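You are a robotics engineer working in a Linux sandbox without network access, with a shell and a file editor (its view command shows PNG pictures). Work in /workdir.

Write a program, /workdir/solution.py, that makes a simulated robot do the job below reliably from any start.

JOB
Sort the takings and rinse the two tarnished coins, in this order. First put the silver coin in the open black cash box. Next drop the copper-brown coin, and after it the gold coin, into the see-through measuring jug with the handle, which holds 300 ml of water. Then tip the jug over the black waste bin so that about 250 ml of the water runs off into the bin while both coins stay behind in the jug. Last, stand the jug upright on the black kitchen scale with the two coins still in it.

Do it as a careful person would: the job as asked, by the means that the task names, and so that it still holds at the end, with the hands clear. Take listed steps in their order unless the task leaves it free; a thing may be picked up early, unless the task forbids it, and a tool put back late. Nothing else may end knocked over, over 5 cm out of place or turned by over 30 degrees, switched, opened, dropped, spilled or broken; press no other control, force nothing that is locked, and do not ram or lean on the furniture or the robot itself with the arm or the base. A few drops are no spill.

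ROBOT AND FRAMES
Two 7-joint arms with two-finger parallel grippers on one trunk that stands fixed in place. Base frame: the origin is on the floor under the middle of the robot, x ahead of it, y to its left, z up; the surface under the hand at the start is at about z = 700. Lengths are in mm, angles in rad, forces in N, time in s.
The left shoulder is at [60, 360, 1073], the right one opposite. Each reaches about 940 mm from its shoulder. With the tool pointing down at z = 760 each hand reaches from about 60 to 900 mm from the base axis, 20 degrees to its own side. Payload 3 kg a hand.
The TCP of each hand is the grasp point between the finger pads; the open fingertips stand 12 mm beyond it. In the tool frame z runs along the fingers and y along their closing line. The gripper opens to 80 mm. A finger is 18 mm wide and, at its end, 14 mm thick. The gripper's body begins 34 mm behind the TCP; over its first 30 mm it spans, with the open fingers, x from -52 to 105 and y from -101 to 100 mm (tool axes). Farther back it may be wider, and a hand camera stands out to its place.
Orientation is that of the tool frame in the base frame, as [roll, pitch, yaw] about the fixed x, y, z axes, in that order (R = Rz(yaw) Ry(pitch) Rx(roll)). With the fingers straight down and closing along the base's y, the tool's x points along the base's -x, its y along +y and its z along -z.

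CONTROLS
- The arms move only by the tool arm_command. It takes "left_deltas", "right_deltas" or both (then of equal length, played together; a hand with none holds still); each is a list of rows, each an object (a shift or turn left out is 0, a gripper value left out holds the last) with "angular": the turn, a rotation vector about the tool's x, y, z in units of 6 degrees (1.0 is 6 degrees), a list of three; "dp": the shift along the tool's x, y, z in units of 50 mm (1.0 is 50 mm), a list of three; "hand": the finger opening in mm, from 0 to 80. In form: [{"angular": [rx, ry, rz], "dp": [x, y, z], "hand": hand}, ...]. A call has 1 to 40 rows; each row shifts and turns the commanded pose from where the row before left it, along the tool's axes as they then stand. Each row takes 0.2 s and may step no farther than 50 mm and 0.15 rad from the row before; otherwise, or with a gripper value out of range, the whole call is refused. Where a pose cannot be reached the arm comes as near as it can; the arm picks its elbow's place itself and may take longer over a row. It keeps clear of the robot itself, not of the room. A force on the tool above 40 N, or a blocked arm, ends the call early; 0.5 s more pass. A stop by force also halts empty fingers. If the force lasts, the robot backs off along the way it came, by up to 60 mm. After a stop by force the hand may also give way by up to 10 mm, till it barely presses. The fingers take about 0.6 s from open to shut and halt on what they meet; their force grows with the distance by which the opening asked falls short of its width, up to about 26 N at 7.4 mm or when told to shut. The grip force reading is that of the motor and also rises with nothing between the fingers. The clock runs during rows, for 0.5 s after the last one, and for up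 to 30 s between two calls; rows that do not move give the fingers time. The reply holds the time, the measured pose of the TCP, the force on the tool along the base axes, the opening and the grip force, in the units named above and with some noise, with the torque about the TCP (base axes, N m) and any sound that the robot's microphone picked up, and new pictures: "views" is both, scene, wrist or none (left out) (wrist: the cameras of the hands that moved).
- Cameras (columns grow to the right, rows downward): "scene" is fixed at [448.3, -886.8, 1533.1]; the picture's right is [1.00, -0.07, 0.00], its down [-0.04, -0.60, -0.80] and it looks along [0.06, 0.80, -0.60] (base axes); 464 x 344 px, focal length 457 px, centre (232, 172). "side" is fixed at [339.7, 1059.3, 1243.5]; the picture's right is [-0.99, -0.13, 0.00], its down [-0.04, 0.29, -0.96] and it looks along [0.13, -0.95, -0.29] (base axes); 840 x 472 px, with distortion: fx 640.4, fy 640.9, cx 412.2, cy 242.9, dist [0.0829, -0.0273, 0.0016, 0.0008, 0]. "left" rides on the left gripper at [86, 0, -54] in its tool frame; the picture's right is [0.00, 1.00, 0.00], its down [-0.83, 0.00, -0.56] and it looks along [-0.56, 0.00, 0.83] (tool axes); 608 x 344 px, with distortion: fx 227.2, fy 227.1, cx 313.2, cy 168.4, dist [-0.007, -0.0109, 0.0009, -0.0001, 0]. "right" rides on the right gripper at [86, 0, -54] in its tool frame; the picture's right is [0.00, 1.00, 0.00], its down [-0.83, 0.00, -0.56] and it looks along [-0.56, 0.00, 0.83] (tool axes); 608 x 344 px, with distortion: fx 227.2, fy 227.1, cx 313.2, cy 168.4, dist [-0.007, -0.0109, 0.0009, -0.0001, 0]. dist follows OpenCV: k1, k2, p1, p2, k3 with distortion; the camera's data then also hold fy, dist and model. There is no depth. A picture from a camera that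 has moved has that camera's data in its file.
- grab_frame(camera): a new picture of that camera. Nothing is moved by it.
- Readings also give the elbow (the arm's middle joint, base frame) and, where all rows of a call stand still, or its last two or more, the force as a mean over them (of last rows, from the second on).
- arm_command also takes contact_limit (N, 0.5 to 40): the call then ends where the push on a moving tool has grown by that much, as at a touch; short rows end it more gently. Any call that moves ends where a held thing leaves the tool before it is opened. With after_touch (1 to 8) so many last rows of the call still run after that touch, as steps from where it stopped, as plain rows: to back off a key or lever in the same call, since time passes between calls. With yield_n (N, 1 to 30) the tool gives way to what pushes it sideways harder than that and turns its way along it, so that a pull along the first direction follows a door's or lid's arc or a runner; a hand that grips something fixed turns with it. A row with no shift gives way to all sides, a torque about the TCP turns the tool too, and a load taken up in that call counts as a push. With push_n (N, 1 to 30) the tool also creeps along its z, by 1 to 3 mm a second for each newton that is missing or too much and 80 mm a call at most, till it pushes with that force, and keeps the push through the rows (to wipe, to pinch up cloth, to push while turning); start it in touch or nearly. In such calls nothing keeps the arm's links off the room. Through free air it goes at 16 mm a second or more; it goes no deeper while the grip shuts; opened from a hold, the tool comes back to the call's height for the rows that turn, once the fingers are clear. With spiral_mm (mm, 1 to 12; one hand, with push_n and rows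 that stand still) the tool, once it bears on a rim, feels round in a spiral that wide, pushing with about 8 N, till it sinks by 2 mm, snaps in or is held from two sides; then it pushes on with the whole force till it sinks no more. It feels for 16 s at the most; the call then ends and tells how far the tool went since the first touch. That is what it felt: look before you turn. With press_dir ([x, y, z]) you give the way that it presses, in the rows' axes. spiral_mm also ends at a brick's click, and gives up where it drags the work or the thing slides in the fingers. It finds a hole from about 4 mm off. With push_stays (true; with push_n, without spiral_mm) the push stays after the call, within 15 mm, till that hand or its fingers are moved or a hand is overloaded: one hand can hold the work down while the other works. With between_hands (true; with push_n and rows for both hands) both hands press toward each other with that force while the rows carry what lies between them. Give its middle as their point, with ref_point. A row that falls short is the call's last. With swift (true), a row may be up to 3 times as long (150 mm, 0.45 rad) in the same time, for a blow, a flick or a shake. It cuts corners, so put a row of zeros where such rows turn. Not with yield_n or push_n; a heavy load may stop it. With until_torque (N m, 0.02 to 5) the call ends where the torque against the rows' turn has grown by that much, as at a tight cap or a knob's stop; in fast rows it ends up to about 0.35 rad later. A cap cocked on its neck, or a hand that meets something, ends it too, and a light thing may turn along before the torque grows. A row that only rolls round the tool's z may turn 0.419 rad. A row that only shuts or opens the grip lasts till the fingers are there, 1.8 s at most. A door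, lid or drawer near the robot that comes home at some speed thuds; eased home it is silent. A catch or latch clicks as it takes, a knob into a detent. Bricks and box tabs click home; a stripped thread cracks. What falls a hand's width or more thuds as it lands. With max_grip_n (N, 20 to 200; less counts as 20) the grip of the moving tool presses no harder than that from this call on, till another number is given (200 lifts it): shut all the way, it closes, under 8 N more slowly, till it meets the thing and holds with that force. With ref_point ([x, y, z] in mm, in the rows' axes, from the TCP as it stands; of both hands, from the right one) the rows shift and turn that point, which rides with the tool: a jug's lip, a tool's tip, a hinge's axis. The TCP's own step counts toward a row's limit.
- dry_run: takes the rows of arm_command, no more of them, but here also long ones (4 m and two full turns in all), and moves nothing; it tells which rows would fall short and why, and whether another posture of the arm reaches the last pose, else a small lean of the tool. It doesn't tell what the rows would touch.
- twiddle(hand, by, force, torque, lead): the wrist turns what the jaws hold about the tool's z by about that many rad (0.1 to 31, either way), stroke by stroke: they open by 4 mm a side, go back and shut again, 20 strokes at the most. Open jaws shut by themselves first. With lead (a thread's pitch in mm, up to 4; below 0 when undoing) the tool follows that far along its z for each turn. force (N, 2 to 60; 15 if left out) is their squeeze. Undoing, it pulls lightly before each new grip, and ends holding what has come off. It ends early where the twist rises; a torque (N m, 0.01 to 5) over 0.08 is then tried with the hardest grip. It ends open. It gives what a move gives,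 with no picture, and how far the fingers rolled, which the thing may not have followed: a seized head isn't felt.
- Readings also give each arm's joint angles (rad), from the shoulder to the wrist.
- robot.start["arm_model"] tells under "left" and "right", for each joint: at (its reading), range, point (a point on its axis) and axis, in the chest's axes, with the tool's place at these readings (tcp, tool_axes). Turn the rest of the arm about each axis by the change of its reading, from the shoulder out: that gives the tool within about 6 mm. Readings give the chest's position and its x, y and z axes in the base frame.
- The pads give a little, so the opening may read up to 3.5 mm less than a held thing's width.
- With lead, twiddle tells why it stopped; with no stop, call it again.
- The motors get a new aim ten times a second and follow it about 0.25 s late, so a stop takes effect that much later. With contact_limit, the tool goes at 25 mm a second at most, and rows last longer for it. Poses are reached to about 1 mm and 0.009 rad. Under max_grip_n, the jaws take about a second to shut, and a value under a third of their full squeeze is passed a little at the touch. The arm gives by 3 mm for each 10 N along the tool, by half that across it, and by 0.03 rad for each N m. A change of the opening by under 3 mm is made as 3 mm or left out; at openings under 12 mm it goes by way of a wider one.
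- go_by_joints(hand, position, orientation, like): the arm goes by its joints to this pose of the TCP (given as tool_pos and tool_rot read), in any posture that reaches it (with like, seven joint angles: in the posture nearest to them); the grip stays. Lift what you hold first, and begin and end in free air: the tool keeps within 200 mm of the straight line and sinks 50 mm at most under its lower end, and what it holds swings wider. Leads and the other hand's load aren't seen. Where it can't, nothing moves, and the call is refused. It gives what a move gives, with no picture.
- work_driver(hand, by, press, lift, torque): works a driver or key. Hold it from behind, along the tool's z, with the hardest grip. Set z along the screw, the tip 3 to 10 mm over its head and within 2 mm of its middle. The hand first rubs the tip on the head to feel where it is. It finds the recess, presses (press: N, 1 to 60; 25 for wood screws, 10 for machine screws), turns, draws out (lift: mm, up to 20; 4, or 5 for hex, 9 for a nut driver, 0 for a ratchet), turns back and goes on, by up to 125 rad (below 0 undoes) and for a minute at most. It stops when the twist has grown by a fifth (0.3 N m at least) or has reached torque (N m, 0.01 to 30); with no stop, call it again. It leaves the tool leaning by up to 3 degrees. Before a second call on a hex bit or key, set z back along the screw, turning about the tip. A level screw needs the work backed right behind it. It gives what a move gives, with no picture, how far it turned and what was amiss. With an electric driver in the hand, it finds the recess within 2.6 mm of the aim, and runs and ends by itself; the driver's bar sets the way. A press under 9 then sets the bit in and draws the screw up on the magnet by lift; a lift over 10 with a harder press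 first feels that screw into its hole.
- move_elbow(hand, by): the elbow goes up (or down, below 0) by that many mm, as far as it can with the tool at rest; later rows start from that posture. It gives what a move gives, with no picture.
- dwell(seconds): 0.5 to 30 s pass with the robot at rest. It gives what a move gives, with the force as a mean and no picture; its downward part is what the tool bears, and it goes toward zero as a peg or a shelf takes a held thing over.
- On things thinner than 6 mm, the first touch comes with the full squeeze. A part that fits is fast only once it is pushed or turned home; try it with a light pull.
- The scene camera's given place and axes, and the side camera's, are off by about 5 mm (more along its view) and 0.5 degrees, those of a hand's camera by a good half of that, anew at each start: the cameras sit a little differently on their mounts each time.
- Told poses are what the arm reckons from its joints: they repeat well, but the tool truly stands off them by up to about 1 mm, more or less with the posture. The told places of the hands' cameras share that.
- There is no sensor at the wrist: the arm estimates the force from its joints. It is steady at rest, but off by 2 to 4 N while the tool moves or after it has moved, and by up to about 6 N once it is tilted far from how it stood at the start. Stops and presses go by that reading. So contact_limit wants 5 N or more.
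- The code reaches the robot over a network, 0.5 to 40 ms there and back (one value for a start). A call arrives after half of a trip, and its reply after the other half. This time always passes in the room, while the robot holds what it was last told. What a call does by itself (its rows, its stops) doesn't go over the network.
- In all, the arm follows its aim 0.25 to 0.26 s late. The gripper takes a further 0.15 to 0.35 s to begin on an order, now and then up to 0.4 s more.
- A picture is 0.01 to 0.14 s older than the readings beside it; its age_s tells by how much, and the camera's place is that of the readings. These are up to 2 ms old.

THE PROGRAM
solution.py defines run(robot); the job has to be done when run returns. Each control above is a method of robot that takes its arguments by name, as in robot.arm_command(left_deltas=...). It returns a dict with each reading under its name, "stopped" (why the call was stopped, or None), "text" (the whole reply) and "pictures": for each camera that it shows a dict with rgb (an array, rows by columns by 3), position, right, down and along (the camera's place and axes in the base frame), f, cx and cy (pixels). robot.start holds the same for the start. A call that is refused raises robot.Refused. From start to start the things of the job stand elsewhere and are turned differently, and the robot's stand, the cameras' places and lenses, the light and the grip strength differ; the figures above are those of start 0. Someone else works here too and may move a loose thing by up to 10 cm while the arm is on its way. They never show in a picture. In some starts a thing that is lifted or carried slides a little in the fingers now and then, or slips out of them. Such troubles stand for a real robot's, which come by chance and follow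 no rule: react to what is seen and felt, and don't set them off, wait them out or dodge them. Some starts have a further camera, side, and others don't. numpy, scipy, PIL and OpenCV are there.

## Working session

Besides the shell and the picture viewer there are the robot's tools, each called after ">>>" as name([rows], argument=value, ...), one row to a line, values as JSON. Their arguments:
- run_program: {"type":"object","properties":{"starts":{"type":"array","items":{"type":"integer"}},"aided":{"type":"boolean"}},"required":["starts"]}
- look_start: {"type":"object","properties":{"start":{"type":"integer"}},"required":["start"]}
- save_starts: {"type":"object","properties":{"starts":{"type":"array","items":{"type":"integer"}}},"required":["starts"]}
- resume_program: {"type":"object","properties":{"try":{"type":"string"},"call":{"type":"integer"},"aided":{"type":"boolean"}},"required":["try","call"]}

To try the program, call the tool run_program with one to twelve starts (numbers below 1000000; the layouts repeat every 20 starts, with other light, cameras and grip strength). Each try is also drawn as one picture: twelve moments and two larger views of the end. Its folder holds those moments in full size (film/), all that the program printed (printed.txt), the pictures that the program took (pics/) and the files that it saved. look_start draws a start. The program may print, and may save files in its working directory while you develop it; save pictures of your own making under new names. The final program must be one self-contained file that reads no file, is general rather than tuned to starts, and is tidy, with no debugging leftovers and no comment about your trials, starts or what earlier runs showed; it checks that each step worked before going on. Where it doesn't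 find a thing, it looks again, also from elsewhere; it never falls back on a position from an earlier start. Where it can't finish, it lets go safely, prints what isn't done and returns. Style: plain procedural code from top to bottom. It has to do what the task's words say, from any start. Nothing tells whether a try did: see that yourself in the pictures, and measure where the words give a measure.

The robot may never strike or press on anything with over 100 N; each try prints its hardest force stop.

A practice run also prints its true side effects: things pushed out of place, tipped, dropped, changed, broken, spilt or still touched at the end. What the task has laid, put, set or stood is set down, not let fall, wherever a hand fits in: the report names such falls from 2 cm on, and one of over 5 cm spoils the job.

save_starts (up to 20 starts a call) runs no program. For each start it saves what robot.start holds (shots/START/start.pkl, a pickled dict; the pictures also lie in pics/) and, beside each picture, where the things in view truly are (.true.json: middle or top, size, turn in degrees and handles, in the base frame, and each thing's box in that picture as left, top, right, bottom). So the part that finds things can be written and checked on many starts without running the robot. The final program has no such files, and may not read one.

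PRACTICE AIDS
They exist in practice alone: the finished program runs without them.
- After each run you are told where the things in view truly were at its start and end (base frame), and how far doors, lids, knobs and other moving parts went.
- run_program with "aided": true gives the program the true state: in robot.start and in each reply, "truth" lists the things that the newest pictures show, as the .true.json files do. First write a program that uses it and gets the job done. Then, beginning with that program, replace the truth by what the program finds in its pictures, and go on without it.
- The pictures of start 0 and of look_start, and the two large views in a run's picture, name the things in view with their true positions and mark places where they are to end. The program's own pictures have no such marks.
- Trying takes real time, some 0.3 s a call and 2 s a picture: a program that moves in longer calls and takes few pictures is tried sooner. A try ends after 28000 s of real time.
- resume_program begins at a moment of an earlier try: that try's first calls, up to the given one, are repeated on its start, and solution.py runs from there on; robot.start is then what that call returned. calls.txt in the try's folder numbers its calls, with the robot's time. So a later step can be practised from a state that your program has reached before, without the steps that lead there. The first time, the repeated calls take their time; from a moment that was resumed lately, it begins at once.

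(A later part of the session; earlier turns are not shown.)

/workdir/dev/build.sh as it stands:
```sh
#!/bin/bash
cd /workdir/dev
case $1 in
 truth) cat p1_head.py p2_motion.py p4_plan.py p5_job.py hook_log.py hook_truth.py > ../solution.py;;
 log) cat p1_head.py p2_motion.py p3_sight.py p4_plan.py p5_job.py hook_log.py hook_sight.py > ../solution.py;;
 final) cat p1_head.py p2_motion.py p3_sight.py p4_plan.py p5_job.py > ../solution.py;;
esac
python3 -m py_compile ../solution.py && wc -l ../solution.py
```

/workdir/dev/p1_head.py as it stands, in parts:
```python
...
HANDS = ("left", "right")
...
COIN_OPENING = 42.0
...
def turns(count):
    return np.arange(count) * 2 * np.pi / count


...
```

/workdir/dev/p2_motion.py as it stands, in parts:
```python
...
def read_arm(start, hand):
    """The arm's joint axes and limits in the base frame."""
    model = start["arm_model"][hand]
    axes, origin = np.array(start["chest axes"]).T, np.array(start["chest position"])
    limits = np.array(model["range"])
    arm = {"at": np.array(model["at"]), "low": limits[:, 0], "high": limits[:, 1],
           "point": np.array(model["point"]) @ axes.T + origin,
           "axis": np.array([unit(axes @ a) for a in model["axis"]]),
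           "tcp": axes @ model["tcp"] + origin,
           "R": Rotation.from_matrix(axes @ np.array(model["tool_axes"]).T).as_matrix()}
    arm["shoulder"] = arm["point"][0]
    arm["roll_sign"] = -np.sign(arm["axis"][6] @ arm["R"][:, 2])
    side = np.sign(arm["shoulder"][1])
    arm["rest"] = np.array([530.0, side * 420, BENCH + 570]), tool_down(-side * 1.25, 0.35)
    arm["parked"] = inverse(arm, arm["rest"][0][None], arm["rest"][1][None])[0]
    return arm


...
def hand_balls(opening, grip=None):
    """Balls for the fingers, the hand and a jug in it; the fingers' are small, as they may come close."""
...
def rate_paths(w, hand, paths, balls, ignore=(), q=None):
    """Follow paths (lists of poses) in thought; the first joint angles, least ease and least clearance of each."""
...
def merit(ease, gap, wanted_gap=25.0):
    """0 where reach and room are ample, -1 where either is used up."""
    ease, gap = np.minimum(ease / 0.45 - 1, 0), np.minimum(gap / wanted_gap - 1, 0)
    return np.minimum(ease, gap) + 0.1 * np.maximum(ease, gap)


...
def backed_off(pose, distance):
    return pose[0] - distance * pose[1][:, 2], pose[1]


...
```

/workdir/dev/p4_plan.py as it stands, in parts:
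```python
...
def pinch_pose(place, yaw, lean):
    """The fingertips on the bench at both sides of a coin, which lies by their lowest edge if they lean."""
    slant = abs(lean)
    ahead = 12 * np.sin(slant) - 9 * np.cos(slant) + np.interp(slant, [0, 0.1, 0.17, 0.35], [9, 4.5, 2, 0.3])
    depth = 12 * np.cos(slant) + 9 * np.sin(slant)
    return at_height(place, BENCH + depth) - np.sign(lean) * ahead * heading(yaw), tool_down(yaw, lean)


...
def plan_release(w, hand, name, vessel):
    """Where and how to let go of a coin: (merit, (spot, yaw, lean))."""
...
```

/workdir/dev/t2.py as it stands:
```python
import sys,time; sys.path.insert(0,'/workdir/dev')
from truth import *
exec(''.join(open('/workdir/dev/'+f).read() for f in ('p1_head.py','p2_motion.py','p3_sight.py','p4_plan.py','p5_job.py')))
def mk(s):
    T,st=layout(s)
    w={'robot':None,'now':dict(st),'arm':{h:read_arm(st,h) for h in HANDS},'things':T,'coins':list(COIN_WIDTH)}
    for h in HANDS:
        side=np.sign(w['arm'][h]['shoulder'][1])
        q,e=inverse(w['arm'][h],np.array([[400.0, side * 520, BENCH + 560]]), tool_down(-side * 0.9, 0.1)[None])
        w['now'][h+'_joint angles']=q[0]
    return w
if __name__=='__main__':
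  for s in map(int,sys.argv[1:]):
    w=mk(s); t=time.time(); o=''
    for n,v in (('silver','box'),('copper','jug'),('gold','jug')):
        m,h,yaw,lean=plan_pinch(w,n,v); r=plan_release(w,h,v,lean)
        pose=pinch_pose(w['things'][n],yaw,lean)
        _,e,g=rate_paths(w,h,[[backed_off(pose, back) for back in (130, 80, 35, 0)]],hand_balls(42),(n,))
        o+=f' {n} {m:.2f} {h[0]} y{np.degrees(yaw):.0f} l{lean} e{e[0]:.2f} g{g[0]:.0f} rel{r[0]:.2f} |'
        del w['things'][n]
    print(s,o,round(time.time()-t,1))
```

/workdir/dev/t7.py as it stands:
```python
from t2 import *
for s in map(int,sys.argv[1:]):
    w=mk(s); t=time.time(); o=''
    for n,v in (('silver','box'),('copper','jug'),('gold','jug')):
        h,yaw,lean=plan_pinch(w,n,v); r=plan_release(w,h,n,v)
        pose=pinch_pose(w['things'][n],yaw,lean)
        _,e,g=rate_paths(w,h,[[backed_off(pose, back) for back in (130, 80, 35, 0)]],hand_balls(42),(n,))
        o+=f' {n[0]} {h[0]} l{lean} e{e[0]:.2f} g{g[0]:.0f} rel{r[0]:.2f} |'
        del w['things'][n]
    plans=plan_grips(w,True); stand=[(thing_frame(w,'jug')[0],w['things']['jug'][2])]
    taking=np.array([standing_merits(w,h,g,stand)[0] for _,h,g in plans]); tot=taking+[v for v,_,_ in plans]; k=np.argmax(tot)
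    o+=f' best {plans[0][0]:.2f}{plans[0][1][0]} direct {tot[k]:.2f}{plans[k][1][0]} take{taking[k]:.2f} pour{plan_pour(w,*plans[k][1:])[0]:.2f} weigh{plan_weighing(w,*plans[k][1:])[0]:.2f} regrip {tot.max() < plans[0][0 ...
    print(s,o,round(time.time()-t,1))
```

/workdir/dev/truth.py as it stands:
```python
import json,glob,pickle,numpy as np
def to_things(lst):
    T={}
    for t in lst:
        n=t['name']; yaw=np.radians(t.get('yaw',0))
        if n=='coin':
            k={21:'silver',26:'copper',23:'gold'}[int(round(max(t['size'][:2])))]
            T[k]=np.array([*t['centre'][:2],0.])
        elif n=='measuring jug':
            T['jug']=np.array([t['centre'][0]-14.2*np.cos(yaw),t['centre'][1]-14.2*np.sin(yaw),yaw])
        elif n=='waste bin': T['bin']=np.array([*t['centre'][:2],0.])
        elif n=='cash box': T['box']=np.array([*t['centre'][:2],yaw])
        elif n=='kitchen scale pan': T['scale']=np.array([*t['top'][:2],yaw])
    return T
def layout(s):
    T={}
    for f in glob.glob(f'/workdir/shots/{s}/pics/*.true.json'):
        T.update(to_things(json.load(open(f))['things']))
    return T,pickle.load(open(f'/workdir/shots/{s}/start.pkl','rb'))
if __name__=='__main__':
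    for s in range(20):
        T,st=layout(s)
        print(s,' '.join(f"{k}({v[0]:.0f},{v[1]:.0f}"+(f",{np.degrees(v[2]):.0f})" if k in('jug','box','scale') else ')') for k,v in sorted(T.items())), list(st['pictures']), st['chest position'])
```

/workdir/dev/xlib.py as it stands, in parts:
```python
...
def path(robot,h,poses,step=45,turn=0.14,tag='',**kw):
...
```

```bash
cd /workdir/dev; sed -i 's/np.array(\[530.0, side \* 420, BENCH + 570\]), tool_down(-side \* 1.25, 0.35)/np.array([520.0, side * 560, BENCH + 580]), tool_down(-side * 1.25, 0.35)/' p2_motion.py; grep -n '"rest"\] =' p2_motion.py; (OMP_NUM_THREADS=1 python3 t7.py 0 1 2 3 4 5 6 7 8 9 > /tmp/a.txt & OMP_NUM_THREADS=1 python3 t7.py 10 11 12 13 14 15 16 17 18 19 > /tmp/b.txt; wait); cat /tmp/a.txt /tmp/b.txt
```

```text
32:    arm["rest"] = np.array([520.0, side * 560, BENCH + 580]), tool_down(-side * 1.25, 0.35)
0  s r l-0.1 e0.41 g29 rel0.00 | c l l0 e0.72 g46 rel-0.00 | g r l0 e0.70 g18 rel0.00 | best 0.00l direct 0.00l take0.00 pour0.00 weigh0.00 regrip False 5.0
1  s r l0.1 e0.38 g14 rel-0.03 | c l l0 e0.44 g53 rel-0.00 | g l l0 e0.57 g46 rel-0.00 | best -0.11l direct -0.11l take0.00 pour-0.04 weigh-0.07 regrip False 5.0
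2  s r l0.38 e0.40 g16 rel-0.08 | c r l0.1 e0.46 g21 rel0.00 | g l l0 e0.66 g53 rel-0.00 | best -1.01l direct -1.01l take0.00 pour-0.46 weigh-1.80 regrip False 5.0
3  s r l0 e0.78 g19 rel0.00 | c r l0 e0.56 g53 rel0.00 | g l l0 e0.62 g47 rel-0.00 | best -0.16l direct -0.16l take0.00 pour-0.16 weigh0.00 regrip False 4.9
4  s r l0 e0.49 g1 rel0.00 | c r l0 e0.45 g53 rel0.00 | g l l0 e0.62 g47 rel-0.00 | best -0.16l direct -0.16l take0.00 pour-0.16 weigh0.00 regrip False 5.0
5  s r l0 e0.47 g19 rel-0.08 | c l l0 e0.44 g34 rel0.00 | g l l0 e0.57 g46 rel-0.00 | best -0.11l direct -0.11l take0.00 pour-0.04 weigh-0.07 regrip False 5.0
6  s r l0 e0.29 g13 rel-0.24 | c l l0 e0.46 g28 rel-0.00 | g r l0 e0.68 g18 rel0.00 | best 0.00l direct 0.00l take0.00 pour0.00 weigh0.00 regrip False 4.7
7  s r l0 e0.44 g15 rel-0.09 | c l l0 e0.45 g49 rel0.00 | g l l0 e0.57 g46 rel-0.00 | best -0.11l direct -0.11l take0.00 pour-0.04 weigh-0.07 regrip False 4.7
8  s r l-0.1 e0.40 g25 rel0.00 | c l l0 e0.72 g41 rel-0.00 | g r l0 e0.70 g18 rel0.00 | best 0.00l direct 0.00l take0.00 pour0.00 weigh0.00 regrip False 4.7
9  s r l0.1 e0.20 g8 rel0.00 | c l l0 e0.45 g25 rel0.00 | g l l0 e0.55 g53 rel-0.00 | best -0.11l direct -0.11l take0.00 pour-0.04 weigh-0.07 regrip False 4.7
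10  s r l0 e0.31 g12 rel-0.66 | c l l0 e0.78 g26 rel0.00 | g r l0 e0.70 g18 rel0.00 | best 0.00l direct -0.66l take-0.66 pour0.00 weigh0.00 regrip False 4.9
11  s r l0.38 e0.40 g15 rel-0.09 | c r l0 e0.43 g35 rel0.00 | g l l0 e0.57 g46 rel-0.00 | best -0.11l direct -0.11l take0.00 pour-0.04 weigh-0.07 regrip False 4.8
12  s r l0.38 e0.44 g17 rel0.00 | c r l0 e0.67 g20 rel0.00 | g l l0 e0.62 g47 rel-0.00 | best -0.16l direct -0.16l take0.00 pour-0.16 weigh0.00 regrip False 4.9
13  s r l0 e0.29 g14 rel0.00 | c l l0 e0.50 g25 rel0.00 | g r l0 e0.68 g24 rel0.00 | best 0.00l direct -0.46r take0.00 pour-0.46 weigh0.00 regrip False 4.7
14  s r l0 e0.33 g17 rel0.00 | c l l0 e0.53 g26 rel-0.00 | g r l0 e0.68 g18 rel0.00 | best 0.00l direct 0.00l take0.00 pour0.00 weigh0.00 regrip False 4.6
15  s r l0 e0.47 g21 rel-0.12 | c l l0 e0.43 g48 rel0.00 | g l l0 e0.63 g47 rel-0.00 | best -0.47l direct -0.47l take0.00 pour-0.27 weigh-0.07 regrip False 5.0
16  s r l0 e0.61 g23 rel0.00 | c l l0 e0.49 g53 rel-0.00 | g l l0 e0.72 g47 rel-0.00 | best -1.01l direct -1.01l take0.00 pour-0.46 weigh-2.48 regrip False 4.7
17  s r l0.26 e0.69 g15 rel0.00 | c r l0 e0.52 g24 rel-0.09 | g l l0 e0.70 g33 rel-0.20 | best -1.01l direct -1.01l take0.00 pour-0.46 weigh-1.80 regrip False 4.7
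18  s r l-0.1 e0.42 g18 rel0.00 | c l l0 e0.76 g36 rel-0.00 | g r l0 e0.70 g18 rel-0.00 | best 0.00l direct -0.38l take-0.38 pour0.00 weigh0.00 regrip False 4.6
19  s r l0 e0.66 g36 rel0.00 | c r l0 e0.50 g53 rel-0.00 | g l l0 e0.60 g43 rel-0.00 | best -0.16l direct -0.16l take0.00 pour-0.16 weigh0.00 regrip False 4.7
```

```bash
cd /workdir/dev; cat > t9.py <<'E'
from t2 import *
for s in map(int,sys.argv[1:]):
    w=mk(s); name='silver'
    leans = (0, 0.1, -0.1, 0.17, -0.17, 0.26, -0.26, 0.38, -0.38, 0.55, -0.55, 0.75, -0.75)
    options = [(yaw, lean) for yaw in turns(48) for lean in leans]
    poses = [pinch_pose(w["things"][name], *option) for option in options]
    paths = [[backed_off(pose, back) for back in (130, 80, 35, 0)] for pose in poses]
    print(s,'jug dist',np.round(np.linalg.norm((w['things']['jug']-w['things'][name])[:2])))
    for hand in HANDS:
        _, ease, gap = rate_paths(w, hand, paths, hand_balls(COIN_OPENING), (name,))
        m=merit(ease,gap,18.); L=np.array([abs(l) for _,l in options]); o=''
        for l in sorted(set(L)):
            k=np.argmax(np.where(L==l,m,-99)); o+=f' | {options[k][1]} y{np.degrees(options[k][0]):.0f} e{ease[k]:.2f} g{gap[k]:.0f}'
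        print('  ',hand[0],'rel %.2f'%plan_release(w,hand,name,'box')[0],o)
E
python3 t9.py 4 9 10 6 13 14; grep -h "touch_down<pick_up" ../runs/009_start4/trace.txt ../runs/010_start29/trace.txt ../runs/009_start10/trace.txt | cut -c1-150
```

```text
4 jug dist 142.0
   l rel -0.81  | 0 y315 e0.31 g1 | 0.1 y315 e0.17 g3 | -0.17 y210 e0.28 g3 | 0.26 y307 e0.30 g9 | 0.38 y307 e0.35 g13 | -0.55 y112 e0.32 g15 | -0.75 y98 e0.38 g14
   r rel 0.00  | 0 y315 e0.49 g1 | 0.1 y315 e0.40 g3 | 0.17 y315 e0.35 g4 | 0.26 y307 e0.23 g9 | 0.38 y352 e0.51 g11 | -0.55 y112 e0.66 g15 | -0.75 y120 e0.42 g14
9 jug dist 112.0
   l rel -0.19  | 0 y300 e0.38 g1 | 0.1 y300 e0.24 g8 | 0.17 y7 e0.25 g8 | 0.26 y15 e0.23 g11 | 0.38 y285 e0.38 g4 | -0.55 y210 e0.59 g10 | -0.75 y210 e0.67 g18
   r rel 0.00  | 0 y300 e0.31 g1 | 0.1 y300 e0.20 g8 | 0.17 y7 e0.27 g8 | 0.26 y338 e0.31 g12 | 0.38 y307 e0.18 g19 | 0.55 y322 e0.23 g8 | -0.75 y98 e0.91 g19
10 jug dist 124.0
   l rel -4.75  | 0 y352 e0.63 g12 | 0.1 y352 e0.53 g19 | 0.17 y0 e0.49 g18 | 0.26 y7 e0.47 g23 | 0.38 y7 e0.40 g27 | -0.55 y165 e0.54 g12 | -0.75 y165 e0.69 g22
   r rel -0.66  | 0 y352 e0.31 g12 | 0.1 y352 e0.21 g19 | 0.17 y345 e0.17 g11 | 0.26 y52 e0.23 g16 | 0.38 y60 e0.35 g13 | -0.55 y150 e0.42 g16 | -0.75 y150 e0.47 g22
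6 jug dist 126.0
   l rel -5.40  | 0 y7 e0.79 g12 | 0.1 y7 e0.77 g19 | 0.17 y0 e0.70 g20 | 0.26 y0 e0.64 g26 | 0.38 y0 e0.56 g27 | -0.55 y165 e0.55 g22 | -0.75 y165 e0.68 g22
   r rel -0.24  | 0 y68 e0.29 g13 | 0.1 y75 e0.22 g16 | 0.17 y75 e0.26 g19 | 0.26 y82 e0.33 g14 | 0.38 y82 e0.34 g16 | -0.55 y270 e0.40 g20 | -0.75 y270 e0.45 g22
13 jug dist 127.0
   l rel -5.85  | 0 y345 e0.72 g14 | 0.1 y0 e0.73 g18 | 0.17 y0 e0.74 g20 | 0.26 y0 e0.71 g26 | 0.38 y0 e0.63 g27 | -0.55 y158 e0.45 g12 | -0.75 y165 e0.68 g22
   r rel 0.00  | 0 y345 e0.29 g14 | 0.1 y338 e0.18 g17 | 0.17 y60 e0.19 g10 | 0.26 y52 e0.28 g19 | 0.38 y45 e0.33 g27 | -0.55 y135 e0.38 g14 | -0.75 y135 e0.42 g22
14 jug dist 151.0
   l rel -4.72  | 0 y30 e0.68 g17 | 0.1 y22 e0.69 g20 | 0.17 y22 e0.62 g23 | 0.26 y15 e0.61 g22 | 0.38 y7 e0.55 g21 | -0.55 y180 e0.71 g23 | -0.75 y172 e0.76 g22
   r rel 0.00  | 0 y30 e0.33 g17 | -0.1 y30 e0.48 g13 | 0.17 y90 e0.33 g16 | 0.26 y90 e0.41 g21 | 0.38 y98 e0.46 g18 | -0.55 y285 e0.56 g18 | -0.75 y248 e0.32 g13
26 32.6 move<touch_down<pick_up_coin<move_coin right 11 [447.2, 167.0, 712.5] [3.14, -0.002, 2.356] F [0.2, 0.2, 1.9] w 42.0 q [0.8, 0.9, 0.14, 1.7, -
55 66.5 move<touch_down<pick_up_coin<move_coin right 11 [333.4, 39.8, 712.5] [3.14, 0.0, 1.047] F [0.6, -0.5, 1.9] w 41.6 q [0.65, 0.64, 0.22, 2.32, -
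84 102.2 move<touch_down<pick_up_coin<move_coin left 11 [640.3, 350.4, 712.2] [3.14, -0.002, -3.138] F [0.1, -1.4, 3.5] w 42.0 q [0.04, 0.75, -0.02, 2
27 35.3 move<touch_down<pick_up_coin<move_coin right 11 [380.0, 15.7, 713.2] [-3.135, 0.1, 2.095] F [1.6, -1.7, 0.2] w 42.0 q [-0.95, -1.45, 1.98, 2.1
57 71.9 move<touch_down<pick_up_coin<move_coin left 11 [305.3, -76.1, 712.4] [3.14, 0.004, -3.14] F [-0.3, 0.4, 1.9] w 42.0 q [0.48, 0.73, 0.45, 2.23,
85 97.5 move<touch_down<pick_up_coin<move_coin left 11 [594.1, 239.2, 712.4] [3.141, 0.0, 3.141] F [-0.2, -0.1, 1.9] w 42.2 q [-0.26, 0.78, 0.41, 2.09
27 31.8 move<touch_down<pick_up_coin<move_coin right 11 [409.6, -107.3, 712.4] [3.138, 0.002, 3.009] F [0.9, 1.4, -0.1] w 42.0 q [0.21, 0.6, 0.24, 2.4
59 74.7 move<touch_down<pick_up_coin<move_coin left 11 [411.0, -187.8, 712.3] [-3.141, 0.0, -3.14] F [0.0, -1.1, 0.0] w 42.0 q [0.51, 1.0, 0.53, 1.68,
89 108.1 move<touch_down<pick_up_coin<move_coin right 11 [404.5, 150.3, 712.5] [3.14, -0.003, -2.88] F [0.4, 0.3, -0.1] w 42.0 q [-1.22, -1.34, 2.08, 
```

```bash
cd /workdir/dev; ./build.sh log; cat > sumr.py <<'E'
import sys,re,glob,os
for d in sorted(glob.glob(f'/workdir/runs/{sys.argv[1]}_*'),key=lambda d:int(d.split('start')[1])):
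    L=[l.strip() for l in open(d+'/trace.txt')] if os.path.exists(d+'/trace.txt') else []
    P=[l.strip()[:110] for l in open(d+'/printed.txt')]
    last=[l for l in L if l[:1].isdigit()]
    print('==',d.split('/')[-1],'done',sum(l.startswith('Done') for l in P),'calls/time',last[-1].split()[:2] if last else '', [l for l in P if not l.startswith('Done')][-4:])
    for l in L:
        if 'left the tool' in l or ('stopped' in l and 'touch_down' not in l) or 'sound' in l.lower() or 'go_by' in l: print('   ',l[:110],'|',l[l.rfind('] ',0,l.find('stopped') if 'stopped' in l else None)+1:][:100])
        elif l.startswith('check') and (float(l.split()[2])>8 or 'BAD' in l): print('   ',l)
        elif l.startswith('arrived') and ('False' in l or 'calls 1 ' not in l): print('   ',l)
        elif l.startswith('SURVEY') and ('BAD' in l or 'missing []' not in l): print('   ',l[:200])
        elif l.startswith('grip LOST'): print('   ',l)
        elif l.startswith('grip'):
            v=[float(x) for x in re.findall(r'-?\d+\.?\d*',l)]
            if sum(a*a for a in v[:3])**.5>6: print('   ',l)
E
```

```text
1403 ../solution.py
```

>>> run_program(starts=[40,42,44,50], aided=true)

```text
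start 40: the program ran to its end; ended at 206 s after 135 calls; force stops 0; side effects: none; picture: runs/011_start40/film.png
truly, at the start (base frame, mm): coin middle [390.0, -129.0, 701.0], turned -98.0 degrees; cash box middle [773.0, -312.0, 726.0], turned -177.0 degrees; coin middle [405.0, -250.0, 701.0], turned -90.0 degrees; measuring jug middle [520.0, -50.0, 772.0], turned 130.0 degrees; coin middle [405.0, 150.0, 701.0], turned -90.0 degrees; waste bin middle [510.0, 350.0, 835.0], turned -90.0 degrees; kitchen scale pan top [778.0, 80.0, 718.0], turned -90.0 degrees
truly, at the end (base frame, mm): coin middle [777.0, -320.0, 705.0], turned 137.0 degrees; cash box middle [773.0, -312.0, 727.0], turned -177.0 degrees; coin middle [770.0, 56.0, 723.0], turned -95.0 degrees; measuring jug middle [785.0, 101.0, 790.0], turned 83.0 degrees; coin middle [795.0, 54.0, 723.0], turned -30.0 degrees; waste bin middle [510.0, 350.0, 835.0], turned -90.0 degrees; kitchen scale pan top [778.0, 80.0, 718.0], turned -90.0 degrees
truly, parts that move: cash box lid turns from 0 (shut) to 105 (open) degrees: 105 at the start, 105 to 105 on the way, 105 at the end; kitchen scale tare button slides from 0 (shut) to 2 (open) mm: -0 at the start, -0 to -0 on the way, -0 at the end; cash box key turns from 0 (shut) to 90 (open) degrees: 0 at the start, 0 to 0 on the way, 0 at the end; cupboard door turns from 0 (shut) to 110 (open) degrees: 0 at the start, 0 to 0 on the way, 0 at the end; glass cleaner trigger turns from 0 (shut) to 20 (open) degrees: -0 at the start, -0 to -0 on the way, -0 at the end; mailer lid turns from 0 (shut) to 125 (open) degrees: -0 at the start, -0 to -0 on the way, -0 at the end; equals key slides from 0 (shut) to 2 (open) mm: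 -0 at the start, -0 to -0 on the way, -0 at the end; plus key slides from 0 (shut) to 2 (open) mm: -0 at the start, -0 to -0 on the way, -0 at the end
Done: the silver coin into the cash box
Done: the copper coin into the jug
Done: the gold coin into the jug
Done: pouring the water off
Done: the jug onto the scale

start 42: the program ran to its end; ended at 207 s after 156 calls; force stops 0; side effects: none; picture: runs/011_start42/film.png
truly, at the start (base frame, mm): coin middle [449.0, 88.0, 701.0], turned -135.0 degrees; cash box middle [595.0, -269.0, 726.0], turned 144.0 degrees; coin middle [420.0, 54.0, 701.0], turned 37.0 degrees; measuring jug middle [561.0, 37.0, 772.0], turned -35.0 degrees; coin middle [656.0, 313.0, 701.0], turned -118.0 degrees; waste bin middle [891.0, 382.0, 835.0], turned -135.0 degrees; kitchen scale pan top [890.0, 2.0, 718.0], turned -135.0 degrees
truly, at the end (base frame, mm): coin middle [609.0, -244.0, 705.0], turned 143.0 degrees; cash box middle [595.0, -269.0, 727.0], turned 144.0 degrees; coin middle [909.0, 10.0, 723.0], turned -111.0 degrees; measuring jug middle [861.0, 19.0, 790.0], turned 159.0 degrees; coin middle [910.0, 11.0, 725.0], turned -66.0 degrees; waste bin middle [891.0, 382.0, 835.0], turned -135.0 degrees; kitchen scale pan top [890.0, 2.0, 718.0], turned -135.0 degrees
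truly, parts that move: cash box lid turns from 0 (shut) to 105 (open) degrees: 105 at the start, 105 to 105 on the way, 105 at the end; cash box key turns from 0 (shut) to 90 (open) degrees: 0 at the start, 0 to 0 on the way, 0 at the end; kitchen scale tare button slides from 0 (shut) to 2 (open) mm: -0 at the start, -0 to -0 on the way, -0 at the end; cupboard door turns from 0 (shut) to 110 (open) degrees: 0 at the start, 0 to 0 on the way, 0 at the end; glass cleaner trigger turns from 0 (shut) to 20 (open) degrees: -0 at the start, -0 to -0 on the way, -0 at the end; mailer lid turns from 0 (shut) to 125 (open) degrees: -0 at the start, -0 to -0 on the way, -0 at the end; top drawer slides from 0 (shut) to 380 (open) mm: 0 at the start, 0 to 0 on the way, 0 at the end
Done: the silver coin into the cash box
Done: the copper coin into the jug
Done: the gold coin into the jug
Done: pouring the water off
Done: the jug onto the scale

start 44: the program ran to its end; ended at 206 s after 135 calls; force stops 0; side effects: none; picture: runs/011_start44/film.png
truly, at the start (base frame, mm): coin middle [447.0, 167.0, 701.0], turned -174.0 degrees; cash box middle [603.0, -239.0, 726.0], turned -23.0 degrees; coin middle [334.0, 40.0, 701.0], turned 114.0 degrees; measuring jug middle [560.0, 107.0, 772.0], turned 134.0 degrees; coin middle [640.0, 350.0, 701.0], turned -135.0 degrees; waste bin middle [856.0, 417.0, 835.0], turned -135.0 degrees; kitchen scale pan top [854.0, 37.0, 718.0], turned -135.0 degrees; cash box lid middle [653.0, -119.0, 834.0], turned to 105.0 degrees (shut 0.0, open 105.0)
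truly, at the end (base frame, mm): coin middle [603.0, -241.0, 705.0], turned -62.0 degrees; cash box middle [603.0, -239.0, 727.0], turned -23.0 degrees; coin middle [885.0, 21.0, 723.0], turned -83.0 degrees; measuring jug middle [844.0, 45.0, 790.0], turned 141.0 degrees; coin middle [889.0, 35.0, 725.0], turned 27.0 degrees; waste bin middle [856.0, 417.0, 835.0], turned -135.0 degrees; kitchen scale pan top [854.0, 37.0, 718.0], turned -135.0 degrees
truly, parts that move: cash box lid turns from 0 (shut) to 105 (open) degrees: 105 at the start, 105 to 105 on the way, 105 at the end; glass cleaner trigger turns from 0 (shut) to 20 (open) degrees: -0 at the start, -0 to -0 on the way, -0 at the end; kitchen scale tare button slides from 0 (shut) to 2 (open) mm: -0 at the start, -0 to -0 on the way, -0 at the end; cupboard door turns from 0 (shut) to 110 (open) degrees: 0 at the start, 0 to 0 on the way, 0 at the end; cash box key turns from 0 (shut) to 90 (open) degrees: 0 at the start, 0 to 0 on the way, 0 at the end; mailer lid turns from 0 (shut) to 125 (open) degrees: -0 at the start, -0 to -0 on the way, -0 at the end; equals key slides from 0 (shut) to 2 (open) mm: -0 at the start, -0 to -0 on the way, -0 at the end; plus key slides from 0 (shut) to 2 (open) mm: -0 at the start, -0 to -0 on the way, -0 at the end
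Done: the silver coin into the cash box
Done: the copper coin into the jug
Done: the gold coin into the jug
Done: pouring the water off
Done: the jug onto the scale

start 50: the program ran to its end; ended at 214 s after 143 calls; force stops 0; side effects: coin was dropped, not set down; picture: runs/011_start50/film.png
truly, at the start (base frame, mm): coin middle [410.0, -107.0, 701.0], turned 115.0 degrees; cash box middle [730.0, -303.0, 726.0], turned 31.0 degrees; coin middle [411.0, -187.0, 701.0], turned -161.0 degrees; measuring jug middle [520.0, -65.0, 772.0], turned -90.0 degrees; coin middle [405.0, 150.0, 701.0], turned -90.0 degrees; waste bin middle [510.0, 350.0, 835.0], turned -90.0 degrees; kitchen scale pan top [778.0, 80.0, 718.0], turned -90.0 degrees
truly, at the end (base frame, mm): coin middle [682.0, -327.0, 705.0], turned 166.0 degrees; cash box middle [730.0, -303.0, 727.0], turned 31.0 degrees; coin middle [515.0, -57.0, 705.0], turned -122.0 degrees; measuring jug middle [520.0, -65.0, 772.0], turned -90.0 degrees; coin middle [428.0, 253.0, 701.0], turned -92.0 degrees; waste bin middle [510.0, 350.0, 835.0], turned -90.0 degrees; kitchen scale pan top [778.0, 80.0, 718.0], turned -90.0 degrees
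truly, parts that move: cash box lid turns from 0 (shut) to 105 (open) degrees: 105 at the start, 105 to 105 on the way, 105 at the end; kitchen scale tare button slides from 0 (shut) to 2 (open) mm: -0 at the start, -0 to -0 on the way, -0 at the end; cupboard door turns from 0 (shut) to 110 (open) degrees: 0 at the start, 0 to 0 on the way, 0 at the end; cash box key turns from 0 (shut) to 90 (open) degrees: 0 at the start, 0 to 0 on the way, 0 at the end; mailer lid turns from 0 (shut) to 125 (open) degrees: -0 at the start, -0 to -0 on the way, -0 at the end; equals key slides from 0 (shut) to 2 (open) mm: -0 at the start, -0 to -0 on the way, -0 at the end; plus key slides from 0 (shut) to 2 (open) mm: -0 at the start, -0 to -0 on the way, -0 at the end; minus key slides from 0 (shut) to 2 (open) mm: -0 at the start, -0 to -0 on the way, -0 at the end
Done: the silver coin into the cash box
Done: the copper coin into the jug
Held up: no hand can get at the gold coin.
Held up: no hand can get at the gold coin.
Held up: no hand can get at the gold coin.
Held up: no hand can get at the gold coin.
Not done: the gold coin into the jug; pouring the water off; the jug onto the scale
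```

```bash
cd /workdir/dev; python3 sumr.py 011; grep -v "^[0-9]" ../runs/011_start40/trace.txt | cut -c1-260
```

```text
== 011_start40 done 5 calls/time ['135', '206.2'] []
    check scale 8.2 scale e9.4 y-0 [208.43   0.64]
== 011_start42 done 5 calls/time ['156', '207.1'] []
    83 106.0 move<reach<deliver_coin<move_coin left 14 [678.5, 192.7, 826.6] [-3.138, 0.0, -2.749] F [-0.1, 3.0, - |  stopped in row 6 (left hand): the held thing left the tool; the commanded pose is now the measured 
    arrived gold released False -> False calls 3 [656.0, 313.0, 746.0] gold e92.4 y0 BAD
    check gold 0.7 gold e92.5 y0 BAD
    check gold 0.5 gold e92.4 y0 BAD
    grip [-2.4 -0.9  6.5] centre [ 904.  302. 1090.] yaw -44 tilt 61.8 true ([901.0, 298.0, 1088.0], -53.0, 62)
    grip [-2.9 -1.5  6. ] centre [ 897.  308. 1082.] yaw -43 tilt 72.0 true ([895.0, 305.0, 1079.0], -57.0, 72)
    grip [-2.8  1.8  7.9] centre [ 893.  313. 1076.] yaw -57 tilt 76.9 true ([891.0, 310.0, 1075.0], -63.0, 77)
    grip [-0.7  7.8  9.8] centre [863.  17. 848.] yaw 157 tilt 0.9 true ([863.0, 19.0, 848.0], 156.0, 1)
== 011_start44 done 5 calls/time ['135', '206.3'] []
    grip [-0.2  2.8  6. ] centre [ 841.  295. 1094.] yaw -78 tilt 46.0 true ([838.0, 296.0, 1098.0], -69.0, 46)
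    grip [-1.4  2.3  7.5] centre [ 848.  311. 1082.] yaw -85 tilt 72.2 true ([841.0, 314.0, 1084.0], -43.0, 72)
    grip [-1.7  2.1 10.6] centre [ 844.  318. 1076.] yaw -86 tilt 77.2 true ([836.0, 323.0, 1079.0], -24.0, 77)
== 011_start50 done 2 calls/time ['143', '213.9'] ['Held up: no hand can get at the gold coin.', 'Held up: no hand can get at the gold coin.', 'Held up: no hand can get at the gold coin.', 'Not done: the gold coin into the jug; pouring the water off; the jug onto the scale']
    32 45.3 move<deliver_coin<move_coin<run right 23 [686.2, -324.7, 940.1] [-3.14, 0.007, 0.044] F [-0.9, 0.3, 0. |  stopped in row 12 (right hand): the held thing left the tool; the commanded pose is now the measure
    arrived silver released False -> True calls 3 [682.0, -327.0, 705.0]
    check gold 57.1 gold e5.7 y0
    check gold 39.6 gold e2.0 y0
    91 124.2 move<pick_up_coin<move_coin<run right 4 [406.6, 245.1, 722.1] [3.136, 0.555, -2.88] F [-0.4, 1.4, 0.3 |  stopped in row 3 (right hand): the held thing left the tool; the commanded pose is now the measured
    check gold 17.3 gold e1.7 y0
    SURVEY missing [] ['bin e0.7 y0', 'jug e1.3 y-0', 'scale e1.7 y-0', 'box e2.0 y-0', 'gold e664.5 y0 BAD'] {'bin': [509.32, 349.95, 0.0], 'jug': [518.96, -51.57, -1.58], 'scale': [776.55, 79.09, 4.71],
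    SURVEY missing [] ['bin e0.9 y0', 'jug e1.2 y-0', 'scale e1.7 y-0', 'box e1.9 y-0', 'gold e664.5 y0 BAD'] {'bin': [509.14, 350.12, 0.0], 'jug': [518.95, -51.33, -1.58], 'scale': [776.47, 79.34, -1.57]
  SURVEY missing [] ['bin e0.4 y0', 'jug e1.0 y0', 'scale e1.3 y-0', 'box e5.6 y-0', 'gold e2.0 y0', 'silver e1.6 y0', 'copper e2.1 y0'] {'bin': [509.72, 350.3, 0.0], 'jug': [529.58, -61.75, 2.27], 'scale': [779.11, 80.74, 4.71], 'box': [777.91, -314.6, -3.09]
  check jug 2.6 jug e1.0 y1 [402.7    0.83]
  check silver 1.3 silver e0.5 y0 
  check silver 1.0 silver e0.5 y0 
   TRUTH silver moved [ 391. -128.] -> [ 394. -126.] [394.0, -126.0, 746.0] -98.0 0
   TRUTH silver moved [ 394. -126.] -> [ 616. -307.] [616.0, -307.0, 817.0] -178.0 4
  check box 0.0 box e5.6 y-0 [474.81   0.77]
   TRUTH silver moved [ 616. -307.] -> [ 778. -320.] [778.0, -320.0, 741.0] 137.0 6
  arrived silver released True -> True calls 1 [777.0, -320.0, 705.0] 
  check jug 2.1 jug e2.1 y-0 [467.7    0.81]
  check copper 2.0 copper e1.1 y0 
  check copper 0.5 copper e0.6 y0 
   TRUTH copper moved [ 404. -250.] -> [523. -67.] [523.0, -67.0, 932.0] -45.0 1
  check jug 2.0 jug e2.0 y1 [9.2459e+02 7.5000e-01]
  arrived copper released True -> True calls 1 [524.0, -68.0, 705.0] 
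  check jug 2.3 jug e0.3 y0 [573.99   0.81]
  check gold 2.7 gold e0.9 y0 
  check gold 0.5 gold e1.3 y0 
   TRUTH gold moved [404. 149.] -> [524. -51.] [524.0, -51.0, 931.0] 15.0 0
  check jug 1.3 jug e1.0 y0 [1.1055e+03 8.5000e-01]
   TRUTH gold moved [524. -49.] -> [526. -42.] [526.0, -42.0, 705.0] 15.0 0
  arrived gold released True -> True calls 1 [526.0, -42.0, 705.0] 
  check jug 1.3 jug e1.9 y-0 [635.86   0.77]
  check jug 0.5 jug e2.2 y-1 [454.73   0.59]
   TRUTH jug moved [529. -61.] -> [528. -58.] [519.0, -47.0, 773.0] 131.0 0
   TRUTH copper moved [523. -66.] -> [524. -63.] [524.0, -63.0, 714.0] -44.0 1
   TRUTH gold moved [525. -40.] -> [525. -37.] [525.0, -37.0, 714.0] 16.0 1
  grip [-2.9  2.4 -0.4] centre [522. -42. 816.] yaw 130 tilt 1.3 true ([520.0, -46.0, 814.0], 131.0, 1)
   TRUTH copper moved [523. -63.] -> [477. 421.] [477.0, 421.0, 1000.0] -69.0 0
   TRUTH jug moved [529. -57.] -> [484. 427.] [480.0, 441.0, 1067.0] 106.0 0
   TRUTH gold moved [525. -37.] -> [489. 444.] [489.0, 444.0, 1000.0] -9.0 0
  grip [-2.7  2.9  0.2] centre [ 483.  443. 1068.] yaw 103 tilt 0.9 true ([480.0, 441.0, 1067.0], 106.0, 0)
  check bin 0.0 bin e0.4 y0 [176.66   0.75]
   TRUTH copper moved [477. 421.] -> [466. 479.] [466.0, 479.0, 1012.0] -65.0 46
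   TRUTH jug moved [484. 427.] -> [480. 452.] [476.0, 466.0, 1093.0] 108.0 46
   TRUTH gold moved [489. 444.] -> [489. 488.] [489.0, 488.0, 1014.0] -1.0 46
  check bin 0.0 bin e0.4 y0 [196.22   0.77]
  grip [-3.3  3.7  0.6] centre [ 478.  468. 1096.] yaw 106 tilt 46.1 true ([475.0, 466.0, 1094.0], 109.0, 46)
   TRUTH copper moved [465. 478.] -> [463. 493.] [463.0, 493.0, 1013.0] -61.0 62
   TRUTH jug moved [480. 453.] -> [482. 446.] [477.0, 459.0, 1087.0] 109.0 62
   TRUTH gold moved [487. 487.] -> [486. 500.] [486.0, 500.0, 1016.0] 4.0 62
  grip [-3.   4.2  0.4] centre [ 481.  460. 1090.] yaw 106 tilt 62.2 true ([477.0, 459.0, 1087.0], 109.0, 62)
   TRUTH copper moved [463. 493.] -> [460. 496.] [460.0, 496.0, 1013.0] -58.0 72
   TRUTH jug moved [482. 446.] -> [483. 437.] [478.0, 450.0, 1080.0] 110.0 72
   TRUTH gold moved [486. 500.] -> [484. 503.] [484.0, 503.0, 1016.0] 7.0 71
  grip [-3.3  3.5  0.9] centre [ 481.  452. 1083.] yaw 109 tilt 72.4 true ([478.0, 450.0, 1080.0], 110.0, 72)
   TRUTH copper moved [460. 496.] -> [463. 496.] [463.0, 496.0, 1012.0] -57.0 77
   TRUTH jug moved [483. 437.] -> [485. 430.] [481.0, 444.0, 1074.0] 106.0 77
   TRUTH gold moved [484. 503.] -> [487. 502.] [487.0, 502.0, 1015.0] 7.0 77
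  grip [-2.9  2.2  0.7] centre [ 483.  446. 1077.] yaw 116 tilt 78.7 true ([481.0, 444.0, 1074.0], 106.0, 77)
   TRUTH copper moved [463. 496.] -> [471. 481.] [471.0, 481.0, 1012.0] -74.0 48
   TRUTH jug moved [485. 430.] -> [479. 449.] [476.0, 463.0, 1093.0] 102.0 48
   TRUTH gold moved [487. 502.] -> [494. 486.] [494.0, 486.0, 1015.0] -7.0 48
   TRUTH copper moved [471. 481.] -> [496. 392.] [496.0, 392.0, 1006.0] -74.0 7
   TRUTH jug moved [479. 449.] -> [487. 426.] [484.0, 440.0, 1072.0] 103.0 7
   TRUTH gold moved [494. 486.] -> [519. 400.] [519.0, 400.0, 1009.0] -10.0 7
   TRUTH copper moved [496. 392.] -> [769.  42.] [769.0, 42.0, 787.0] -99.0 7
   TRUTH jug moved [487. 426.] -> [776.  77.] [779.0, 91.0, 853.0] 78.0 7
   TRUTH gold moved [519. 400.] -> [793.  39.] [793.0, 39.0, 790.0] -35.0 7
  grip [-2.9  3.8 -1.4] centre [783.  92. 856.] yaw 76 tilt 6.8 true ([779.0, 91.0, 853.0], 78.0, 7)
  check scale 8.2 scale e9.4 y-0 [208.43   0.64]
   TRUTH copper moved [769.  42.] -> [770.  51.] [770.0, 51.0, 740.0] -95.0 1
   TRUTH jug moved [776.  77.] -> [783.  84.] [785.0, 98.0, 806.0] 82.0 1
   TRUTH gold moved [793.  40.] -> [795.  50.] [795.0, 50.0, 740.0] -30.0 1
   TRUTH copper moved [771.  52.] -> [770.  56.] [770.0, 56.0, 723.0] -95.0 0
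   TRUTH gold moved [795.  51.] -> [795.  54.] [795.0, 54.0, 723.0] -30.0 0
  check jug 5.0 jug e1.8 y-0 [482.43   0.66]
```

```bash
cd /workdir/dev; sed -n '/arrived copper/,$p' ../runs/011_start50/trace.txt | cut -c1-230 | head -40
```

```text
  arrived copper released True -> True calls 1 [515.0, -57.0, 705.0] 
63 92.9 move<reach<travel<park left 17 [522.4, 560.7, 1278.8] [-3.138, 0.349, 1.885] F [0.3, -0.9, 1.2] w 37.0 q [-0.01, -0.13, -0.49, 1.69, 0.28, 1.64, -1.74]  
64 98.4 move<reach<travel<pick_up_coin right 20 [402.2, 149.1, 842.9] [3.138, 0.002, -3.011] F [0.1, -0.2, 0.1] w 41.7 q [0.58, 0.56, 0.4, 1.97, -0.34, 0.67, 1.07]  
  check jug 3.3 jug e1.0 y-1 [545.32   0.79]
68 100.4 move<reach<pick_up_coin<move_coin right 1 [401.8, 151.0, 840.5] [-3.138, -0.005, -3.01] F [-0.4, -0.4, 0.3] w 41.7 q [0.59, 0.57, 0.4, 1.96, -0.34, 0.69, 1.07]  
  check gold 2.4 gold e1.4 y0 
   TRUTH gold moved [405. 150.] -> [409. 209.] [409.0, 209.0, 701.0] -92.0 0
70 102.5 move<reach<pick_up_coin<move_coin right 6 [405.1, 147.9, 740.0] [3.14, -0.002, -3.011] F [-0.6, -0.7, 0.3] w 41.7 q [0.66, 0.78, 0.3, 1.9, -0.42, 0.52, 1.12]  
  check gold 57.1 gold e5.7 y0 
   TRUTH gold moved [409. 211.] -> [412. 247.] [412.0, 247.0, 701.0] -92.0 0
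72 104.7 move<pick_up_coin<move_coin<run right 6 [403.6, 148.8, 842.0] [-3.138, 0.007, -3.011] F [0.0, -0.6, -0.1] w 41.7 q [0.61, 0.56, 0.38, 1.97, -0.33, 0.67, 1.07]  
73 107.5 move<reach<travel<pick_up_coin right 7 [401.9, 197.9, 842.1] [3.14, 0.101, -2.224] F [0.2, 0.4, 0.7] w 41.7 q [0.54, 0.67, 0.51, 1.86, -0.53, 0.64, 0.44]  
  check jug 2.9 jug e1.8 y-2 [348.83   0.84]
77 108.8 move<reach<pick_up_coin<move_coin right 1 [400.5, 198.5, 843.1] [3.14, 0.101, -2.227] F [0.2, 1.0, -0.1] w 41.7 q [0.54, 0.66, 0.51, 1.86, -0.53, 0.64, 0.45]  
  check gold 39.6 gold e2.0 y0 
79 109.8 move<pick_up_coin<move_coin<run right 1 [401.3, 197.5, 841.6] [3.14, 0.101, -2.226] F [-0.7, 0.6, 0.1] w 41.7 q [0.54, 0.67, 0.51, 1.87, -0.53, 0.64, 0.45]  
80 114.4 move<reach<travel<pick_up_coin right 17 [346.5, 227.4, 825.5] [-3.133, 0.548, -2.871] F [-0.6, 0.8, 1.3] w 41.7 q [0.85, 0.64, 0.33, 1.92, -1.29, 0.61, 1.91]  
  check jug 4.1 jug e0.4 y2 [446.81   0.74]
84 115.7 move<reach<pick_up_coin<move_coin right 1 [347.1, 227.9, 827.0] [3.135, 0.546, -2.89] F [-0.5, 1.2, 1.3] w 41.7 q [0.85, 0.64, 0.32, 1.92, -1.29, 0.6, 1.92]  
  check gold 0.9 gold e1.7 y0 
86 117.7 move<reach<pick_up_coin<move_coin right 6 [398.0, 242.1, 738.3] [3.142, 0.557, -2.876] F [-1.1, -0.4, 1.3] w 41.7 q [0.87, 0.9, 0.23, 1.68, -1.4, 0.54, 1.95]  
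  check gold 0.0 gold e1.7 y0 
88 119.4 move<reach<pick_up_coin<move_coin right 4 [408.2, 244.6, 721.1] [-3.14, 0.545, -2.875] F [-1.0, 1.0, 0.3] w 41.7 q [0.86, 0.96, 0.23, 1.62, -1.39, 0.53, 1.92]  
89 121.7 move<touch_down<pick_up_coin<move_coin right 11 [410.1, 245.7, 714.5] [-3.14, 0.548, -2.876] F [-0.8, 1.5, 0.7] w 41.7 q [0.87, 0.98, 0.22, 1.61, -1.39, 0.53, 1.93] stopped in row 9 (right hand): the force on the tool cha
90 123.3 set_opening<pick_up_coin<move_coin<run right 1 [410.3, 245.7, 714.6] [-3.14, 0.548, -2.885] F [-0.5, 1.3, 0.7] w 21.6 q [0.87, 0.98, 0.22, 1.6, -1.39, 0.54, 1.93]  
   TRUTH gold moved [412. 247.] -> [428. 253.] [428.0, 253.0, 701.0] -92.0 0
91 124.2 move<pick_up_coin<move_coin<run right 4 [406.6, 245.1, 722.1] [3.136, 0.555, -2.88] F [-0.4, 1.4, 0.3] w 0.0 q [0.87, 0.96, 0.22, 1.63, -1.4, 0.53, 1.95] stopped in row 3 (right hand): the held thing left the tool; the co
92 125.5 set_opening<pick_up_coin<move_coin<run right 1 [406.4, 245.6, 721.8] [3.136, 0.553, -2.88] F [-1.1, 0.9, -0.1] w 42.0 q [0.87, 0.96, 0.22, 1.63, -1.4, 0.53, 1.94]  
93 127.2 move<pick_up_coin<move_coin<run right 6 [345.8, 227.4, 825.6] [3.136, 0.553, -2.88] F [0.1, 1.1, -0.1] w 42.0 q [0.87, 0.63, 0.3, 1.92, -1.29, 0.59, 1.93]  
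94 129.3 move<reach<travel<pick_up_coin right 4 [346.8, 229.4, 826.1] [-3.14, 0.55, -2.885] F [-1.3, 0.8, 1.5] w 42.0 q [0.87, 0.64, 0.3, 1.91, -1.27, 0.6, 1.92]  
  check jug 0.2 jug e0.3 y1 [444.67   0.73]
98 130.5 move<reach<pick_up_coin<move_coin right 1 [346.4, 227.4, 826.1] [-3.141, 0.55, -2.876] F [-1.3, 1.0, 2.2] w 42.0 q [0.87, 0.63, 0.3, 1.92, -1.28, 0.59, 1.92]  
  check gold 17.3 gold e1.7 y0 
100 131.5 move<pick_up_coin<move_coin<run right 1 [345.9, 228.7, 826.2] [-3.14, 0.548, -2.876] F [-1.4, 0.2, 2.1] w 42.0 q [0.87, 0.63, 0.3, 1.92, -1.28, 0.59, 1.91]  
101 133.8 set_opening<survey<run<<module> left 1 [522.4, 560.6, 1278.8] [-3.138, 0.347, 1.888] F [0.5, -1.6, 0.5] w 79.8 q [-0.01, -0.14, -0.49, 1.69, 0.28, 1.64, -1.74]  
102 135.1 set_opening<survey<run<<module> right 1 [346.1, 228.6, 826.1] [-3.14, 0.548, -2.876] F [-1.5, 0.2, 2.2] w 80.1 q [0.87, 0.63, 0.3, 1.92, -1.28, 0.59, 1.91]  
106 140.8 move<reach<travel<park right 23 [516.9, -560.5, 1280.9] [-3.14, 0.351, -1.897] F [-1.7, 0.0, 0.0] w 80.1 q [0.3, -0.2, -0.75, 1.71, 0.21, 1.61, -1.68]  
107 144.0 move<reach<travel<survey left 12 [420.3, 170.1, 1200.6] [3.14, -0.246, -3.035] F [1.3, 0.3, -1.5] w 79.8 q [-0.01, -0.37, 0.36, 2.06, 0.22, 1.65, 0.41]  
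109 146.3 move<reach<travel<survey left 7 [650.4, 199.1, 1179.3] [-3.138, -0.227, 3.086] F [0.7, 0.1, -0.8] w 79.8 q [-0.01, 0.35, 0.34, 1.3, -0.05, 1.73, 0.26]  
111 149.4 move<reach<travel<park left 11 [519.1, 559.6, 1279.5] [3.133, 0.349, 1.89] F [1.4, -0.9, 0.0] w 79.8 q [-0.33, -0.14, -0.2, 1.71, 0.32, 1.63, -1.77]  
```

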